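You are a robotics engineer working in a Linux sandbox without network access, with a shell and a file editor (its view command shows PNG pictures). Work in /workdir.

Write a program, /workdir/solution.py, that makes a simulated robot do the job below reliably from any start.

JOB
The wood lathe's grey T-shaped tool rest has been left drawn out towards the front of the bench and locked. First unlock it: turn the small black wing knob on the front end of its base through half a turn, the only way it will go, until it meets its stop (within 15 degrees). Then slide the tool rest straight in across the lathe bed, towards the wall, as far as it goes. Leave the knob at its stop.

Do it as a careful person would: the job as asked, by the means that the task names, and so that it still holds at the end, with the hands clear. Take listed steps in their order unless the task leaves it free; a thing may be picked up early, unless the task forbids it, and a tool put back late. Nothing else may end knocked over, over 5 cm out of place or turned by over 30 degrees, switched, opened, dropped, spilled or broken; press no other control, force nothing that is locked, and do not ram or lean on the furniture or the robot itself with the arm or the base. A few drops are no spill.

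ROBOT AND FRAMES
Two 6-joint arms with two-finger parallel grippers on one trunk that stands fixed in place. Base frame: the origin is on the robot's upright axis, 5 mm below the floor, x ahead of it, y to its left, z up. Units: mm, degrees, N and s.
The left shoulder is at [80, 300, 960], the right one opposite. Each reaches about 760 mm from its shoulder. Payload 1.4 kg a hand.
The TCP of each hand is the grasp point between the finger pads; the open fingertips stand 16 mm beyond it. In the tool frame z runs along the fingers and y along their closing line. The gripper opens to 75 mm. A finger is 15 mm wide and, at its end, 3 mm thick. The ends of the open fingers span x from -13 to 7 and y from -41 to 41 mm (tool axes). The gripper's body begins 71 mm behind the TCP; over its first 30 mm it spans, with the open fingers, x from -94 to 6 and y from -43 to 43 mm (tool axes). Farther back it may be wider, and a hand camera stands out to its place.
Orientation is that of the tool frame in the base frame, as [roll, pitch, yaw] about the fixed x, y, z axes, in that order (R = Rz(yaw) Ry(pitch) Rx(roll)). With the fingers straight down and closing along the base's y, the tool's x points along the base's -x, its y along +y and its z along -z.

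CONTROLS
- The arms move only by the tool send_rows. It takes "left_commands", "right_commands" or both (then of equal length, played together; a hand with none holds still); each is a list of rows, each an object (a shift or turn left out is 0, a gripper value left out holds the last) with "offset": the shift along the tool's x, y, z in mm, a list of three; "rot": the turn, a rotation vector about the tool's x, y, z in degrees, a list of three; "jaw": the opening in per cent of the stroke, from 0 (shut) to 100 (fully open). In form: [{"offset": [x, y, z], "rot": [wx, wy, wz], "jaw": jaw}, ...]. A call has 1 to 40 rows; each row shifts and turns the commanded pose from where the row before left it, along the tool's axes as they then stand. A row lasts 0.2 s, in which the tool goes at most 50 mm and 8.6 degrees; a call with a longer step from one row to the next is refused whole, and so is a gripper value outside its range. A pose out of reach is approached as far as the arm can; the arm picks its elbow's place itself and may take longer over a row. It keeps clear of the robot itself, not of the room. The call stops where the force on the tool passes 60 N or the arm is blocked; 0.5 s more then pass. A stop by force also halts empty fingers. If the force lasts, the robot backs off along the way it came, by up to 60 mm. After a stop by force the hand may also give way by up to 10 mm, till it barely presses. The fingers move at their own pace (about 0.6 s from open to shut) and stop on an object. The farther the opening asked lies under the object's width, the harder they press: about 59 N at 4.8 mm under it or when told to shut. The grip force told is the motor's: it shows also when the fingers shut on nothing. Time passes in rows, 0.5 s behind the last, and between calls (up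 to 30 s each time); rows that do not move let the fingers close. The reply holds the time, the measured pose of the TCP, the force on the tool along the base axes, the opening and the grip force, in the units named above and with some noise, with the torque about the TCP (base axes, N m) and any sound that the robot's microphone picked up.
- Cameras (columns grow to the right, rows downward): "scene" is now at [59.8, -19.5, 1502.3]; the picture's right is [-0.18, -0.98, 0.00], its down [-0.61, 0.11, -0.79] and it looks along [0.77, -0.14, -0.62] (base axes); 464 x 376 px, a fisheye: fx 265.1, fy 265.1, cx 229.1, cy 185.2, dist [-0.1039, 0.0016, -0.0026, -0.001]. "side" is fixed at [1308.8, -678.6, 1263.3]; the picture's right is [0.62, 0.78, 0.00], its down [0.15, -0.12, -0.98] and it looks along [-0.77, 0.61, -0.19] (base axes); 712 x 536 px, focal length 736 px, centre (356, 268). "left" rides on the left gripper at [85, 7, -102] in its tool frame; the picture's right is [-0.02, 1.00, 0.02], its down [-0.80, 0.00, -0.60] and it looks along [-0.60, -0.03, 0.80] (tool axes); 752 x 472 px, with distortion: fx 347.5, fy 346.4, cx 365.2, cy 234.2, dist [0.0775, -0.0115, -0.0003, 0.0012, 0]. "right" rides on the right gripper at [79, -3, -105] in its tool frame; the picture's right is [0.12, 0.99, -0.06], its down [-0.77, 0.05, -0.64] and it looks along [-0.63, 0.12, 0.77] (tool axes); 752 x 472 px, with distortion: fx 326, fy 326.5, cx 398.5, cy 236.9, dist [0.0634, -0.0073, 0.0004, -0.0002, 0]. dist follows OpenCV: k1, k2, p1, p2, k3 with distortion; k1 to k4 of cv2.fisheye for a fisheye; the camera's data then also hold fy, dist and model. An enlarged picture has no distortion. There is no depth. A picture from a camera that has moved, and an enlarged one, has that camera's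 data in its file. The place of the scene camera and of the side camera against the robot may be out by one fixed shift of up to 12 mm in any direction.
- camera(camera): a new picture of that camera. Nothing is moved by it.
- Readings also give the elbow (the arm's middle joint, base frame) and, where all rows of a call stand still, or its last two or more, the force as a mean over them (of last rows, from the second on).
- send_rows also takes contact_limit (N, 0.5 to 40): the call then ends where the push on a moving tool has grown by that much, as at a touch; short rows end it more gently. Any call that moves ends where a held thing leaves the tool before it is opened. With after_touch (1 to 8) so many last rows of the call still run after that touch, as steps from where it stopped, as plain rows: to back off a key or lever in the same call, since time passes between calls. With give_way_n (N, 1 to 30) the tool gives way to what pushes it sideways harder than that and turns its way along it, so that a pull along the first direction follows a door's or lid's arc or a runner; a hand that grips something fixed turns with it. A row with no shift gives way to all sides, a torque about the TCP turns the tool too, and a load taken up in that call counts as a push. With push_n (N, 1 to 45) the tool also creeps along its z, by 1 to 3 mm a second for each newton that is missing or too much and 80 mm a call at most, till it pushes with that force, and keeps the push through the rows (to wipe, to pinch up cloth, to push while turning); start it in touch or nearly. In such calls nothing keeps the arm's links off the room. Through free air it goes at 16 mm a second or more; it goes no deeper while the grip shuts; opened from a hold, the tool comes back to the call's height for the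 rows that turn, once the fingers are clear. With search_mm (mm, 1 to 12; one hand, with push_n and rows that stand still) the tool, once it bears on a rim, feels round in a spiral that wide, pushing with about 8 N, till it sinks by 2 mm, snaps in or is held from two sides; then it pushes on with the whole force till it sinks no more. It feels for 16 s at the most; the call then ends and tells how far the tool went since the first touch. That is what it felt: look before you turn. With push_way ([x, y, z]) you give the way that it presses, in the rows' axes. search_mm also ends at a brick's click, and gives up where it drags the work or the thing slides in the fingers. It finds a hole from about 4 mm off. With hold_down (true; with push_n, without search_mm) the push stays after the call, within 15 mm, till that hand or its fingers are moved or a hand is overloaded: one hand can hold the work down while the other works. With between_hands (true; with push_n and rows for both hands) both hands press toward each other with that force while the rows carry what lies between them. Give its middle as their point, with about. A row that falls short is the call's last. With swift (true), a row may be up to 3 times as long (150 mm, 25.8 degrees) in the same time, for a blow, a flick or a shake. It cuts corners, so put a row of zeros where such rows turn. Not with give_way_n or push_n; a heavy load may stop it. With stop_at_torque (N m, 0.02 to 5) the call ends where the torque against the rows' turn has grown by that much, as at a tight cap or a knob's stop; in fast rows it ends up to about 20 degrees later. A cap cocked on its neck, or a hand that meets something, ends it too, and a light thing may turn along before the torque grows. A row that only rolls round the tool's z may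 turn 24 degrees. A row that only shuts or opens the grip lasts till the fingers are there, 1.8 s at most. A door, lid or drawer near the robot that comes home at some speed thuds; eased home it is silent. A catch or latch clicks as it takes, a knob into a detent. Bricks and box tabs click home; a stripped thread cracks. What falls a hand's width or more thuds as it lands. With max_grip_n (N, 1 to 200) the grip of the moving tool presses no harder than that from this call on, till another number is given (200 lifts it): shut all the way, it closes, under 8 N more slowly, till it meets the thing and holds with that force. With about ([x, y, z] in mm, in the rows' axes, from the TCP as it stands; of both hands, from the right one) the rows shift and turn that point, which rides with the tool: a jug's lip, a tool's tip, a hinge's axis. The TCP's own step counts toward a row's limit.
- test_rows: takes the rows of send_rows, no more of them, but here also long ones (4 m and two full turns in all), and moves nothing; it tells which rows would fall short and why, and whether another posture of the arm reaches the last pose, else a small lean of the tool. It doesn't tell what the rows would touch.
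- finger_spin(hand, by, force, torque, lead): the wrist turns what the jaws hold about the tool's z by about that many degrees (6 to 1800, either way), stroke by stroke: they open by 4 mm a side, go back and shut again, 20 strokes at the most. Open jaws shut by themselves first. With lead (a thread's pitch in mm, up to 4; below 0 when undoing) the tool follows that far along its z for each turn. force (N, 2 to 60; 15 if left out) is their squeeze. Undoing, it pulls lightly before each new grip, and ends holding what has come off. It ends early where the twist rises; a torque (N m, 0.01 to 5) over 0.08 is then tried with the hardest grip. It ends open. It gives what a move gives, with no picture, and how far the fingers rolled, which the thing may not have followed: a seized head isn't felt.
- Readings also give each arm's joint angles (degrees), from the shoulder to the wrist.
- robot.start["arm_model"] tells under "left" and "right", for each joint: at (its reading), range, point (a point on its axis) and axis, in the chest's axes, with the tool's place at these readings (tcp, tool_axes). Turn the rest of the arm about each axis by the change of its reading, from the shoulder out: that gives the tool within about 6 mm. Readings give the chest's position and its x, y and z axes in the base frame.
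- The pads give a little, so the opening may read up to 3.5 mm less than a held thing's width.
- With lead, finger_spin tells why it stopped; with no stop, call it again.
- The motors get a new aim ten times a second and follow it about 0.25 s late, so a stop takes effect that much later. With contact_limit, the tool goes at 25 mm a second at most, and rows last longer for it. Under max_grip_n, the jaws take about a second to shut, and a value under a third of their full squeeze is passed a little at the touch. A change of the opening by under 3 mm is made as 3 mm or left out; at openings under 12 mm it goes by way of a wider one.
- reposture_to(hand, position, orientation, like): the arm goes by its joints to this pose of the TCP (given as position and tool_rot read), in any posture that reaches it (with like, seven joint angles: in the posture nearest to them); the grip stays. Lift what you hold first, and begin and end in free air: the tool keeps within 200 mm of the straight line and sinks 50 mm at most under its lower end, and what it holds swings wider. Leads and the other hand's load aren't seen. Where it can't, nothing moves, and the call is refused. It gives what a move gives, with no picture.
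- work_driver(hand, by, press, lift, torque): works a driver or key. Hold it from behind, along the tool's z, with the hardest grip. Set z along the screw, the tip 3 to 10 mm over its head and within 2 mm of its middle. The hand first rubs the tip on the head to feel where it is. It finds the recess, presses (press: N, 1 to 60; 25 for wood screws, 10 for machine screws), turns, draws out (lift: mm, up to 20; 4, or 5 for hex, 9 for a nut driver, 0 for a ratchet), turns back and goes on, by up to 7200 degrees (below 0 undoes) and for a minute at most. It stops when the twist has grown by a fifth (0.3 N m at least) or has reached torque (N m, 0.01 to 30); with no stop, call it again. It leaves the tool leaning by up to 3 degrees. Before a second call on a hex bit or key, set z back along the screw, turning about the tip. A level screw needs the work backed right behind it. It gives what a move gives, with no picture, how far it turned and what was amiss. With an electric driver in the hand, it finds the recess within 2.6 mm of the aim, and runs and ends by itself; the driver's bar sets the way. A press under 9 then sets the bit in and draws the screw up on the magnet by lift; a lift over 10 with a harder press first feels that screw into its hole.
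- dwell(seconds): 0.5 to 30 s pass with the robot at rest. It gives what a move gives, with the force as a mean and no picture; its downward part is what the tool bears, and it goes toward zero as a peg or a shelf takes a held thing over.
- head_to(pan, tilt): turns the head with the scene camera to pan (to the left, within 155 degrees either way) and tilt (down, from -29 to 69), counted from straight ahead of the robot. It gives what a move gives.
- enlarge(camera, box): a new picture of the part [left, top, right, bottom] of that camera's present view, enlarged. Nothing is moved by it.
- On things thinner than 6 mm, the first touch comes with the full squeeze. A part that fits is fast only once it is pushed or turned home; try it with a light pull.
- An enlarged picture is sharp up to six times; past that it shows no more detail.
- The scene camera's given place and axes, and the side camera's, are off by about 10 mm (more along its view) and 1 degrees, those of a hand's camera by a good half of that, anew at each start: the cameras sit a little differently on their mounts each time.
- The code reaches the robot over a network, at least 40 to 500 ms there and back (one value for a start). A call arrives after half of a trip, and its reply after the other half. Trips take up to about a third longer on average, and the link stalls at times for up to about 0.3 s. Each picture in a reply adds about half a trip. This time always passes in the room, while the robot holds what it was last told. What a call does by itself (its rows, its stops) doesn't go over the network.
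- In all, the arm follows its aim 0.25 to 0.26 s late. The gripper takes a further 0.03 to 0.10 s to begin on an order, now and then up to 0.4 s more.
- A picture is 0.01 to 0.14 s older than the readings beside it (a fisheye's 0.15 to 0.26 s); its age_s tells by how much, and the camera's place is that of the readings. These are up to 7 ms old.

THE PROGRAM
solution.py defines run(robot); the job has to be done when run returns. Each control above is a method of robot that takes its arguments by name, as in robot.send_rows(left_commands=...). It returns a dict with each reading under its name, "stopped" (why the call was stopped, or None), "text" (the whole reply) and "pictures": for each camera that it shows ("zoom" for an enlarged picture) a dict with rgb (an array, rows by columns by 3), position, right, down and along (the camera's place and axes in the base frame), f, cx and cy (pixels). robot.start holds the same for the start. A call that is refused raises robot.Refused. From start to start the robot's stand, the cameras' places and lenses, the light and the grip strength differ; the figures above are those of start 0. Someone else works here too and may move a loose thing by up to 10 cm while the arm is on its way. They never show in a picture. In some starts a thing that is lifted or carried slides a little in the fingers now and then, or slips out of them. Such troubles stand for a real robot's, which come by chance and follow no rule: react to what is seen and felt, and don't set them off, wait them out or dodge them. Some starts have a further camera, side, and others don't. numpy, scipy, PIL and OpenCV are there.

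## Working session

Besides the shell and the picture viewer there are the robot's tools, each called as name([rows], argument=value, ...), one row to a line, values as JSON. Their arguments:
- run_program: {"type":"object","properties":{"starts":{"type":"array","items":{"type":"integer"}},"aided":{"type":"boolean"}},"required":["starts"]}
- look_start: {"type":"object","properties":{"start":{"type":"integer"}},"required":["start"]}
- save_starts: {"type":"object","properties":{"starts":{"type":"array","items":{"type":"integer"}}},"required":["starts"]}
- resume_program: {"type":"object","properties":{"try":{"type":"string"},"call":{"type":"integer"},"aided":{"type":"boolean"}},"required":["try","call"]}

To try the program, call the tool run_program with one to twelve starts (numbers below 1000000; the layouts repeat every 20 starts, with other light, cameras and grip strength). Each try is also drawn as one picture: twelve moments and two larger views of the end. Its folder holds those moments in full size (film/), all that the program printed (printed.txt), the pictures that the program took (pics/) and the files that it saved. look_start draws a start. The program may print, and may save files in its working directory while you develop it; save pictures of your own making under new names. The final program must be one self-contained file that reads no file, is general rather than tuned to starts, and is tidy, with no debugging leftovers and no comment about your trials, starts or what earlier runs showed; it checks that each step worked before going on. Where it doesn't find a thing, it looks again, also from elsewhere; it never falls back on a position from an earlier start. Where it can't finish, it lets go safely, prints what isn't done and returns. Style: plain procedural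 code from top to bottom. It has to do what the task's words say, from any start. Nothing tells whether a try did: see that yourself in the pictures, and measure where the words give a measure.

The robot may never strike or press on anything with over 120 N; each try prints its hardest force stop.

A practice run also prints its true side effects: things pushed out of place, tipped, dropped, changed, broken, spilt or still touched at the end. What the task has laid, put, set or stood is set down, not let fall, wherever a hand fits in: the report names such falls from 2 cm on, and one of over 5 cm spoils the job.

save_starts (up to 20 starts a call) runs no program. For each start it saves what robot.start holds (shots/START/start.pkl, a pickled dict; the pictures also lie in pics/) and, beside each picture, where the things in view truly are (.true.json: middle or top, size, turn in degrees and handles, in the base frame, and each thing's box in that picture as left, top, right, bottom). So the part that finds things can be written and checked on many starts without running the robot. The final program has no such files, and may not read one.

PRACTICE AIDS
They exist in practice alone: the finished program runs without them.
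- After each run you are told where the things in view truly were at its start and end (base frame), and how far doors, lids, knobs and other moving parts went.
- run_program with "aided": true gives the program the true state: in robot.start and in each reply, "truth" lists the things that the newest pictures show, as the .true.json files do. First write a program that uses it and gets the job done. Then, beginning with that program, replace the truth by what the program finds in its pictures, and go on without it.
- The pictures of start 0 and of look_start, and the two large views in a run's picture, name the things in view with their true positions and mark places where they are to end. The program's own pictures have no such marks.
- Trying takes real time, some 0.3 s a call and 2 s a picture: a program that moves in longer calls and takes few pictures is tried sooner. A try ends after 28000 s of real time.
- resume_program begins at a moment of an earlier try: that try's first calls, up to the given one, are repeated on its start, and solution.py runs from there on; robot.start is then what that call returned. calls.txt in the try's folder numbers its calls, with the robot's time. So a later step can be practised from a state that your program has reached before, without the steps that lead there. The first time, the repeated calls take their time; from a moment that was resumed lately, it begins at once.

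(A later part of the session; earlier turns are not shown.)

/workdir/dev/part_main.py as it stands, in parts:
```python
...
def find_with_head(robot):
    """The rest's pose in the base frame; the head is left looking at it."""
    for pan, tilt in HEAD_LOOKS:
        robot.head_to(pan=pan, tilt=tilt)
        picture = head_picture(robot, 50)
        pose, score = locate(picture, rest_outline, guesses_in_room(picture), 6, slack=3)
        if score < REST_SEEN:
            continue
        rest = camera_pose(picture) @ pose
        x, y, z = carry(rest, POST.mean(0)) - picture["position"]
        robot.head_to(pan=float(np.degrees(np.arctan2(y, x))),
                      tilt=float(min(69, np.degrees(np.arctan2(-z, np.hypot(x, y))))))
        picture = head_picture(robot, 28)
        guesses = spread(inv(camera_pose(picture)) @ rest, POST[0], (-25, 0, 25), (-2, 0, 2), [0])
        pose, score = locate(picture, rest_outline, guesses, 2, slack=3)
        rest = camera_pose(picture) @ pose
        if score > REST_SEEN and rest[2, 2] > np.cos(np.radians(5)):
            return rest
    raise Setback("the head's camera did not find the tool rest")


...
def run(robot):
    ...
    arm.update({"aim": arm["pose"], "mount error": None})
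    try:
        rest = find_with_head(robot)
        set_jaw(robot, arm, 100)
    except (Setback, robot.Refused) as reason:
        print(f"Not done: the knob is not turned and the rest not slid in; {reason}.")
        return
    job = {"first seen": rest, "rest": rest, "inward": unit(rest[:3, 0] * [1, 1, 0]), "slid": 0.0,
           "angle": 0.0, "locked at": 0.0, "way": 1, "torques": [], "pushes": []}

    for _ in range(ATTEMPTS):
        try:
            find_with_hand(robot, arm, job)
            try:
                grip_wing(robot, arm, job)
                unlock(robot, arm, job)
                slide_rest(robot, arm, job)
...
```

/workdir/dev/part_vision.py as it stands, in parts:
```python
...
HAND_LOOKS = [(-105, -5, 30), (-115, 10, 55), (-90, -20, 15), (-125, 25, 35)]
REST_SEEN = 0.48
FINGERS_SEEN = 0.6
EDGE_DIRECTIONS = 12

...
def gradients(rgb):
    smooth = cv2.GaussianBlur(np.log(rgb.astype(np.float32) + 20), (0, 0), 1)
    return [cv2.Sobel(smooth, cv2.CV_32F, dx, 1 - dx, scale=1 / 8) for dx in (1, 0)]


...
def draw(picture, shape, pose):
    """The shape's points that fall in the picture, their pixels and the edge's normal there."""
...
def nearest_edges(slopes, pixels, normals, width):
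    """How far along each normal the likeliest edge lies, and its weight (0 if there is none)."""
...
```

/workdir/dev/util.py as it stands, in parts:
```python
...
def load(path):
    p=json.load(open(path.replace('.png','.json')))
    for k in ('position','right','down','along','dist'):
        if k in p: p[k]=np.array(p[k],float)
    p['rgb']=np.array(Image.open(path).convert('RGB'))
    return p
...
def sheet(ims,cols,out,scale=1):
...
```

```bash
cd /workdir/runs; for s in 22 14 23; do echo == $s; grep -nE "sight|^jaw|find_with|let_go" 010_start$s/log.txt | sed -E 's/lead.*F/F/' | cut -c1-130 | sed -n '8,28p'; done; ls 010_start22/pics | grep png
```

```text
== 22
21:let_go ang 82.6 slid 0.0 at [-29.8, -8.9, 10.2] F [2, -1, -1] M [-0.02, -0.1, 0.07] o 7.9 
22:jaw ang 82.6 slid 0.0 at [-29.8, -9.0, 10.1] F [2, 0, 0] M [-0.02, -0.01, -0.01] o 38.9 
23:let_go ang 82.6 slid 0.0 at [-123.5, -8.4, 19.1] F [4, -1, 1] M [0.13, 0.13, -0.04] o 38.9 
24:find_with_hand ang 82.6 slid 0.0 at [-142.2, -2.7, 23.4] F [-1, -1, -4] M [-0.1, -0.13, 0.08] o 38.9 
25:  sight 50 0.64 [3.6, -0.3, 16.4][-6.1, -2.7, 3.7] angle 83.6 tips [-109.7, -13.5, 7.0]
26:jaw ang 83.6 slid 0.0 at [-142.2, -2.7, 23.3] F [1, 1, -2] M [-0.08, -0.04, 0.04] o 38.9 
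28:  sight 40 0.57 [-2.0, -2.3, -3.6][-0.3, -0.2, 0.9] angle 83.6 tips [-45.2, -5.0, 4.6]
30:  sight 20 0.55 [-0.5, -2.0, -2.2][0.2, -0.1, -0.1] angle 85.6 tips [-14.7, -5.5, 1.3]
32:  sight 10 0.49 [2.3, -0.5, 0.8][0.1, -0.2, 0.4] angle 84.6 tips [-4.0, 2.5, 1.7]
34:  sight 10 0.49 [-2.1, -1.1, -2.0][0.3, 0.3, -0.1] angle 83.6 tips [3.7, -3.9, 1.6]
36:  sight 10 0.48 [0.0, -0.0, 0.0][-0.0, -0.0, -0.0] angle 83.6 tips [2.8, -2.9, 0.5]
37:let_go ang 83.6 slid 0.0 at [-30.6, -8.9, 11.0] F [2, 0, 0] M [-0.01, 0.05, 0.02] o 38.9 
38:jaw ang 83.6 slid 0.0 at [-30.6, -8.9, 11.0] F [1, 0, 0] M [-0.02, 0.01, -0.0] o 38.9 
39:let_go ang 83.6 slid 0.0 at [-127.5, -10.0, 19.4] F [3, -1, 0] M [0.06, 0.07, -0.09] o 38.9 
40:find_with_hand ang 83.6 slid 0.0 at [-139.3, -6.6, 28.6] F [2, -3, -1] M [-0.07, -0.08, 0.03] o 38.9 
41:  sight 50 0.65 [3.8, 1.7, 15.7][-6.2, -2.5, 3.8] angle 89.6 tips [-107.1, -19.1, -0.3]
42:jaw ang 89.6 slid 0.0 at [-139.3, -6.6, 28.6] F [2, -2, -1] M [-0.03, -0.03, 0.0] o 38.9 
44:  sight 40 0.57 [-2.7, -3.4, -3.0][0.2, -0.3, 0.6] angle 80.6 tips [-46.1, -1.5, 4.5]
46:  sight 20 0.54 [0.8, -5.1, -0.9][-0.3, -0.1, -0.7] angle 80.6 tips [-15.0, -2.4, 5.3]
48:  sight 10 0.51 [3.3, 1.0, 0.1][0.1, 0.6, 0.7] angle 81.6 tips [-3.4, -1.6, -1.2]
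50:  sight 10 0.54 [0.4, -0.3, -0.1][0.2, -0.2, 0.3] angle 86.6 tips [0.2, -2.4, -0.3]
== 14
22:let_go ang 81.9 slid 0.0 at [-33.8, 12.5, 15.6] F [4, 0, -1] M [-0.02, -0.26, -0.09] o 7.8 
23:jaw ang 81.9 slid 0.0 at [-33.9, 11.6, 15.3] F [-1, 0, 0] M [-0.0, 0.01, -0.0] o 39.0 
24:let_go ang 81.9 slid 0.0 at [-127.1, 12.7, 22.5] F [5, -1, 0] M [0.04, 0.08, -0.05] o 39.0 
25:find_with_hand ang 81.9 slid 0.0 at [-141.0, -3.8, 21.1] F [0, 1, -2] M [-0.1, -0.05, -0.02] o 39.0 
26:  sight 50 0.68 [-0.0, 7.4, 17.6][-5.3, -1.8, 1.2] angle 81.9 tips [-105.9, -8.4, -7.6]
27:jaw ang 81.9 slid 0.0 at [-141.1, -4.0, 21.9] F [1, 0, -3] M [-0.07, -0.05, -0.03] o 39.0 
29:  sight 40 0.61 [-0.3, 5.1, -1.2][0.2, -0.2, -0.9] angle 80.9 tips [-47.9, -1.6, -5.4]
31:  sight 20 0.60 [0.4, 0.3, -0.5][0.2, -0.0, -0.2] angle 82.9 tips [-15.3, -6.1, -1.8]
33:  sight 10 0.52 [0.5, 1.0, 0.1][0.3, -0.1, 0.4] angle 83.9 tips [-1.0, -1.8, -1.1]
34:jaw ang 83.9 slid 0.0 at [-35.7, 12.3, 14.8] F [-3, 0, 0] M [0.09, -0.23, 0.14] o 7.8 
60:let_go ang 180.6 slid 36.4 at [-8.8, 16.4, 18.4] F [0, 1, -1] M [0.16, 0.27, -0.14] o 7.8 
61:jaw ang 180.6 slid 36.4 at [-8.8, 16.9, 18.2] F [-2, -1, 0] M [0.01, -0.01, -0.01] o 39.0 
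62:let_go ang 180.6 slid 36.4 at [-99.2, 15.1, 24.7] F [6, 0, -5] M [0.04, 0.03, 0.07] o 39.0 
63:find_with_hand ang 180.6 slid 36.4 at [-138.6, -4.8, 29.8] F [3, 1, -1] M [-0.04, 0.09, -0.07] o 39.0 
64:  sight 50 0.72 [-8.2, 8.1, 20.7][-3.7, -1.1, -0.5] angle 178.6 tips [-131.4, 13.6, -10.9]
65:jaw ang 178.6 slid 36.4 at [-139.1, -4.9, 29.0] F [3, 1, -2] M [-0.03, 0.07, -0.06] o 39.0 
67:  sight 40 0.73 [-0.2, 6.7, -1.5][0.1, 0.1, -0.2] angle 178.6 tips [-48.2, 9.6, -7.4]
69:  sight 20 0.73 [0.0, 2.2, -0.9][0.0, 0.1, 0.1] angle 177.6 tips [-14.1, 2.5, -3.5]
71:  sight 10 0.70 [-0.2, 0.4, 1.0][0.0, -0.0, -0.1] angle 180.6 tips [1.1, 1.9, -1.9]
72:jaw ang 180.6 slid 36.4 at [-6.3, 14.9, 18.2] F [-4, -2, 1] M [-0.04, 0.03, -0.01] o 7.8 
90:let_go ang 183.4 slid 70.7 at [26.5, 13.9, 18.2] F [1, 1, 1] M [0.23, 0.5, 0.04] o 7.8 
== 23
21:let_go ang 81.3 slid 0.0 at [-50.1, 9.6, -23.1] F [-6, 1, 2] M [-0.03, 0.03, -0.04] o 7.8 
22:jaw ang 81.3 slid 0.0 at [-50.5, 9.0, -22.7] F [1, 0, 0] M [-0.01, 0.01, 0.0] o 38.9 
23:let_go ang 81.3 slid 0.0 at [-141.4, 12.4, -17.4] F [6, -2, -1] M [0.03, 0.05, -0.06] o 38.9 
24:find_with_hand ang 81.3 slid 0.0 at [-140.6, -0.5, 17.9] F [5, -3, -2] M [0.07, 0.02, 0.02] o 38.9 
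25:  sight 50 0.63 [-15.8, 4.3, -26.0][2.4, 2.4, -2.3] angle 80.3 tips [-91.0, -40.7, -1.8]
26:jaw ang 80.3 slid 0.0 at [-141.1, -1.7, 17.7] F [1, 0, -3] M [0.03, -0.0, -0.0] o 38.9 
28:  sight 40 0.51 [1.1, 3.5, -0.6][-0.1, 0.1, 0.1] angle 80.3 tips [-48.6, -4.1, -2.8]
30:  sight 20 0.52 [-1.3, 1.0, 0.9][-0.1, -0.1, 0.1] angle 80.3 tips [-12.5, -2.9, -0.9]
32:  sight 10 0.55 [1.3, 0.6, 0.7][-0.1, 0.0, -0.1] angle 80.3 tips [-1.9, -2.3, -1.6]
33:jaw ang 80.3 slid 0.0 at [-51.7, 10.1, -23.3] F [-7, 2, 1] M [0.0, -0.34, 0.21] o 7.8 
57:let_go ang 179.6 slid 37.3 at [-13.7, 7.1, -23.6] F [1, 0, -1] M [0.09, 0.08, 0.22] o 7.8 
58:jaw ang 179.6 slid 37.3 at [-13.7, 7.3, -23.8] F [0, 1, 0] M [0.03, 0.04, 0.06] o 38.9 
59:let_go ang 179.6 slid 37.3 at [-105.6, 9.3, -21.6] F [5, 0, -3] M [0.06, 0.11, -0.03] o 38.9 
60:find_with_hand ang 179.6 slid 37.3 at [-137.0, -3.4, 22.7] F [6, -1, -4] M [-0.01, -0.06, -0.04] o 38.9 
61:  sight 50 0.66 [-13.1, 2.9, -26.3][2.4, 0.6, -0.5] angle 180.6 tips [-126.3, 5.6, -47.0]
62:jaw ang 180.6 slid 37.3 at [-137.1, -3.4, 22.5] F [4, -1, -3] M [0.06, 0.02, -0.05] o 38.9 
64:  sight 40 0.66 [-0.7, 3.1, 0.3][-0.1, 0.7, 0.3] angle 177.6 tips [-45.8, 3.2, -4.2]
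66:  sight 20 0.67 [0.2, 0.5, 0.4][-0.1, -0.3, -0.1] angle 179.6 tips [-14.7, 1.1, -3.0]
68:  sight 10 0.65 [-0.2, -0.0, 0.2][-0.0, 0.2, 0.0] angle 181.6 tips [-0.3, 0.2, -1.7]
69:jaw ang 181.6 slid 37.3 at [-12.0, 5.7, -24.2] F [-5, 0, 3] M [0.19, 0.45, -0.03] o 7.8 
80:let_go ang 181.7 slid 70.0 at [19.8, 3.3, -24.0] F [-2, 2, 1] M [0.28, 0.5, 0.44] o 7.8 
000_left.png
000_right.png
000_scene.png
000_side.png
002_zoom.png
005_zoom.png
009_zoom.png
013_zoom.png
016_zoom.png
018_zoom.png
033_zoom.png
037_zoom.png
040_zoom.png
042_zoom.png
045_zoom.png
047_zoom.png
053_zoom.png
057_zoom.png
060_zoom.png
062_zoom.png
064_zoom.png
102_zoom.png
106_zoom.png
108_zoom.png
111_zoom.png
131_zoom.png
132_zoom.png
```

```bash
cd /workdir/dev; cat > ov.py <<'E'
import sys,pickle,numpy as np,cv2
from functools import partial
import part_vision as V
from util import sheet
def over(d):
    im=d['p']['rgb'].copy(); shape=partial(getattr(V,d['name']),**d['kw'])
    pl,px,n=V.draw(d['p'],shape,d['res'][0]); w=V.nearest_edges(V.gradients(d['p']['rgb']),px,n,2)[1]
    for q,k in zip(px,w): cv2.circle(im,(int(round(q[0])),int(round(q[1]))),1,(0,255,0) if k>.2 else (255,0,0),-1)
    cv2.putText(im,'%.2f'%d['res'][1],(5,20),0,.7,(255,255,0),2); return im
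if __name__=='__main__':
    D=pickle.load(open(f'../runs/{sys.argv[1]}/data.pkl','rb'))
    sheet([over(D[int(i)]) for i in sys.argv[2:]],2,'/tmp/a.png')
E
python3 ov.py 010_start22 7 9 10 12
```

```text
(no output)
```

View /tmp/a.png

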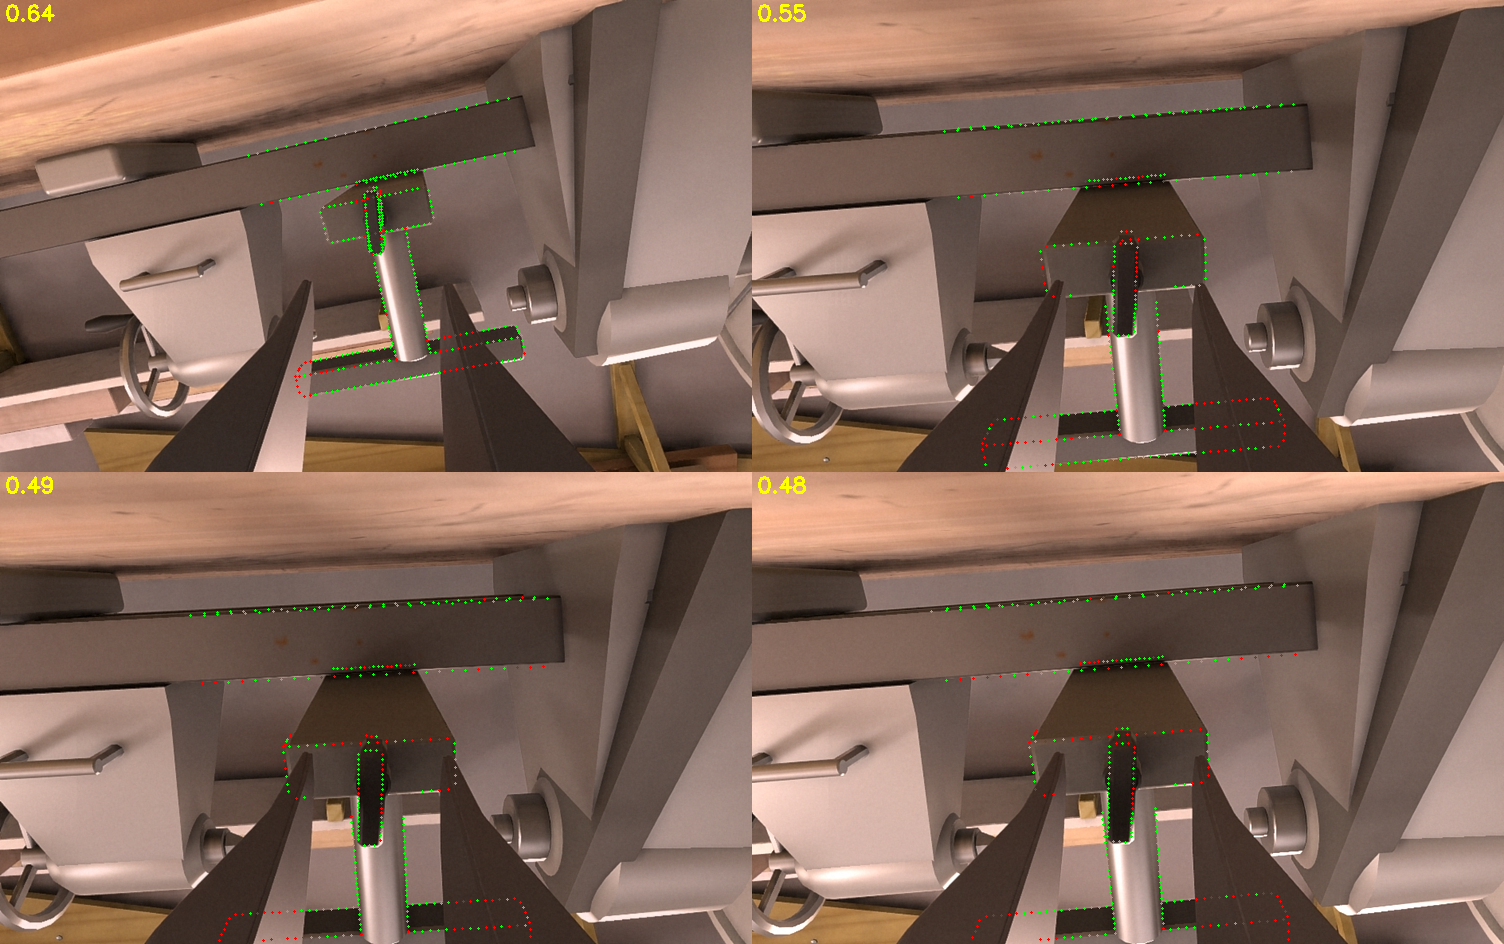

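```bash
cd /workdir/dev; python3 - <<'E'
v=open('part_vision.py').read()
v=v.replace("REST_SEEN = 0.48\n","REST_SEEN = 0.48\nREST_KEPT = 0.4  # in a narrow search from close by, where the fingers hide part of it\n")
open('part_vision.py','w').write(v)
m=open('part_main.py').read()
m=m.replace("""    if score < REST_SEEN:
        return False
""","""    if score < (REST_SEEN if doubt > 20 else REST_KEPT):
        return False
""")
open('part_main.py','w').write(m)
E
cat part_vision.py part_main.py part_debug.py | sed 's/"angle": 0.0, "locked at": 0.0, "way": 1/"angle": 180.0, "locked at": 180.0, "way": -1/' > ../solution.py; grep -n '"way": ' ../solution.py
```

```text
621:           "angle": 180.0, "locked at": 180.0, "way": -1, "torques": [], "pushes": []}
```

run_program(starts=[15,16])

```text
start 15: the program ran to its end; ended at 135 s after 77 calls; force stops 0; side effects: none; picture: runs/011_start15/film.png
truly, at the start (base frame, mm): wood lathe tool rest knob middle [558.0, 105.0, 949.0], turned to -0.0 degrees (shut 0.0, open 180.0); wood lathe tool rest middle [619.0, 178.0, 977.0], slid to 70.0 (shut 0.0, open 70.0); three-phase adapter middle [273.0, 406.0, 656.0], turned 37.0 degrees; wood lathe spindle middle [424.0, 491.0, 1077.0], turned to 0.0 degrees (shut 0.0, open 360.0); wood lathe start button middle [654.0, -81.0, 677.0], slid to -0.0 (shut 0.0, open 4.0)
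truly, at the end (base frame, mm): wood lathe tool rest knob middle [602.0, 159.0, 949.0], turned to 180.0 degrees (shut 0.0, open 180.0); wood lathe tool rest middle [663.0, 232.0, 977.0], slid to 0.0 (shut 0.0, open 70.0); three-phase adapter middle [273.0, 406.0, 656.0], turned 37.0 degrees; wood lathe tail centre middle [819.0, 173.0, 1077.0], slid to 0.0 (shut 0.0, open 30.0); wood lathe tailstock middle [846.0, 150.0, 1009.0], slid to 0.0 (shut 0.0, open 450.0); wood lathe spindle middle [424.0, 491.0, 1077.0], turned to 0.0 degrees (shut 0.0, open 360.0); wood lathe start button middle [654.0, -81.0, 677.0], slid to -0.0 (shut 0.0, open 4.0); wood lathe tailstock handwheel middle [913.0, 97.0, 1071.0], turned to 0.0 degrees (shut 0.0, open 1350.0)
truly, parts that move: wood lathe tool rest knob turns from 0 (shut) to 180 (open) degrees: -0 at the start, -0 to 180 on the way, 180 at the end; wood lathe tool rest slides from 0 (shut) to 70 (open) mm: 70 at the start, -0 to 70 on the way, 0 at the end; wood lathe spindle turns from 0 (shut) to 360 (open) degrees: 0 at the start, 0 to 0 on the way, 0 at the end; wood lathe start button slides from 0 (shut) to 4 (open) mm: -0 at the start, -0 to -0 on the way, -0 at the end; wood lathe stop button slides from 0 (shut) to 4 (open) mm: -0 at the start, -0 to -0 on the way, -0 at the end; wood lathe tail centre slides from 0 (shut) to 30 (open) mm: 0 at the start, 0 to 0 on the way, 0 at the end; wood lathe tailstock slides from 0 (shut) to 450 (open) mm: 0 at the start, 0 to 0 on the way, 0 at the end; wood lathe tailstock handwheel turns from 0 (shut) to 1350 (open) degrees: 0 at the start, 0 to 0 on the way, 0 at the end
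Setback: the knob does not go this way.
Done: the knob is at its stop, turned by 179 degrees, and the rest went in by 70 mm to its stop.

start 16: the program ran to its end; ended at 114 s after 77 calls; force stops 0; side effects: none; picture: runs/011_start16/film.png
truly, at the start (base frame, mm): wood lathe tool rest knob middle [539.0, 22.0, 960.0], turned to -0.0 degrees (shut 0.0, open 180.0); wood lathe tool rest middle [610.0, 84.0, 988.0], slid to 70.0 (shut 0.0, open 70.0); three-phase adapter middle [279.0, 444.0, 667.0], turned 98.0 degrees; wood lathe start button middle [603.0, -176.0, 688.0], slid to -0.0 (shut 0.0, open 4.0); wood lathe stop button middle [628.0, -205.0, 688.0], slid to -0.0 (shut 0.0, open 4.0); wood lathe spindle middle [470.0, 426.0, 1088.0], turned to 0.0 degrees (shut 0.0, open 360.0); mitre gauge middle [74.0, 507.0, 672.0], turned 21.0 degrees
truly, at the end (base frame, mm): wood lathe tool rest knob middle [591.0, 69.0, 960.0], turned to 180.0 degrees (shut 0.0, open 180.0); wood lathe tool rest middle [662.0, 131.0, 988.0], slid to -0.0 (shut 0.0, open 70.0); three-phase adapter middle [279.0, 444.0, 667.0], turned 98.0 degrees; wood lathe spindle middle [470.0, 426.0, 1088.0], turned to 0.0 degrees (shut 0.0, open 360.0); wood lathe tail centre middle [807.0, 47.0, 1088.0], slid to 0.0 (shut 0.0, open 30.0); wood lathe tailstock middle [830.0, 20.0, 1020.0], slid to 0.0 (shut 0.0, open 450.0); wood lathe start button middle [603.0, -176.0, 688.0], slid to -0.0 (shut 0.0, open 4.0); wood lathe stop button middle [628.0, -205.0, 688.0], slid to -0.0 (shut 0.0, open 4.0); wood lathe tailstock handwheel middle [887.0, -44.0, 1082.0], turned to 0.0 degrees (shut 0.0, open 1350.0); mitre gauge middle [74.0, 507.0, 672.0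], turned 21.0 degrees
truly, parts that move: wood lathe tool rest knob turns from 0 (shut) to 180 (open) degrees: -0 at the start, -0 to 180 on the way, 180 at the end; wood lathe tool rest slides from 0 (shut) to 70 (open) mm: 70 at the start, -0 to 70 on the way, -0 at the end; wood lathe start button slides from 0 (shut) to 4 (open) mm: -0 at the start, -0 to -0 on the way, -0 at the end; wood lathe stop button slides from 0 (shut) to 4 (open) mm: -0 at the start, -0 to -0 on the way, -0 at the end; wood lathe spindle turns from 0 (shut) to 360 (open) degrees: 0 at the start, 0 to 0 on the way, 0 at the end; wood lathe tail centre slides from 0 (shut) to 30 (open) mm: 0 at the start, 0 to 0 on the way, 0 at the end; wood lathe tailstock slides from 0 (shut) to 450 (open) mm: 0 at the start, 0 to 0 on the way, 0 at the end; wood lathe tailstock handwheel turns from 0 (shut) to 1350 (open) degrees: 0 at the start, 0 to 0 on the way, 0 at the end
Setback: the knob does not go this way.
Done: the knob is at its stop, turned by 182 degrees, and the rest went in by 70 mm to its stop.
```

```bash
cd /workdir/dev; cat part_vision.py part_main.py part_debug.py > ../solution.py; python3 summ.py 011
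```

```text
011_start15 head 0.67/0.73 fing 0.82 sight 0.70 n9 grip [('[-1.1, 1.7, -2.9]', 7.8), ('[-0.6, -0.7, 3.0]', 8.0)]
     tq 0.09 first -0.45 end 0.48@178 Fturn 12 omax 8.8 push 17 runmax 22 end 37 |F| 38 slid 69.2 lead 13.8 rl [-1.6, 0.9, 4.0]
011_start16 head 0.68/0.73 fing 0.79 sight 0.67 n9 grip [('[1.3, 0.9, 0.2]', 7.9), ('[-1.7, -0.3, 2.4]', 7.7)]
     tq 0.06 first -0.23 end 0.43@180 Fturn 7 omax 8.3 push 16 runmax 19 end 32 |F| 33 slid 70.6 lead 18.5 rl [-1.3, 1.1, 3.8]
```

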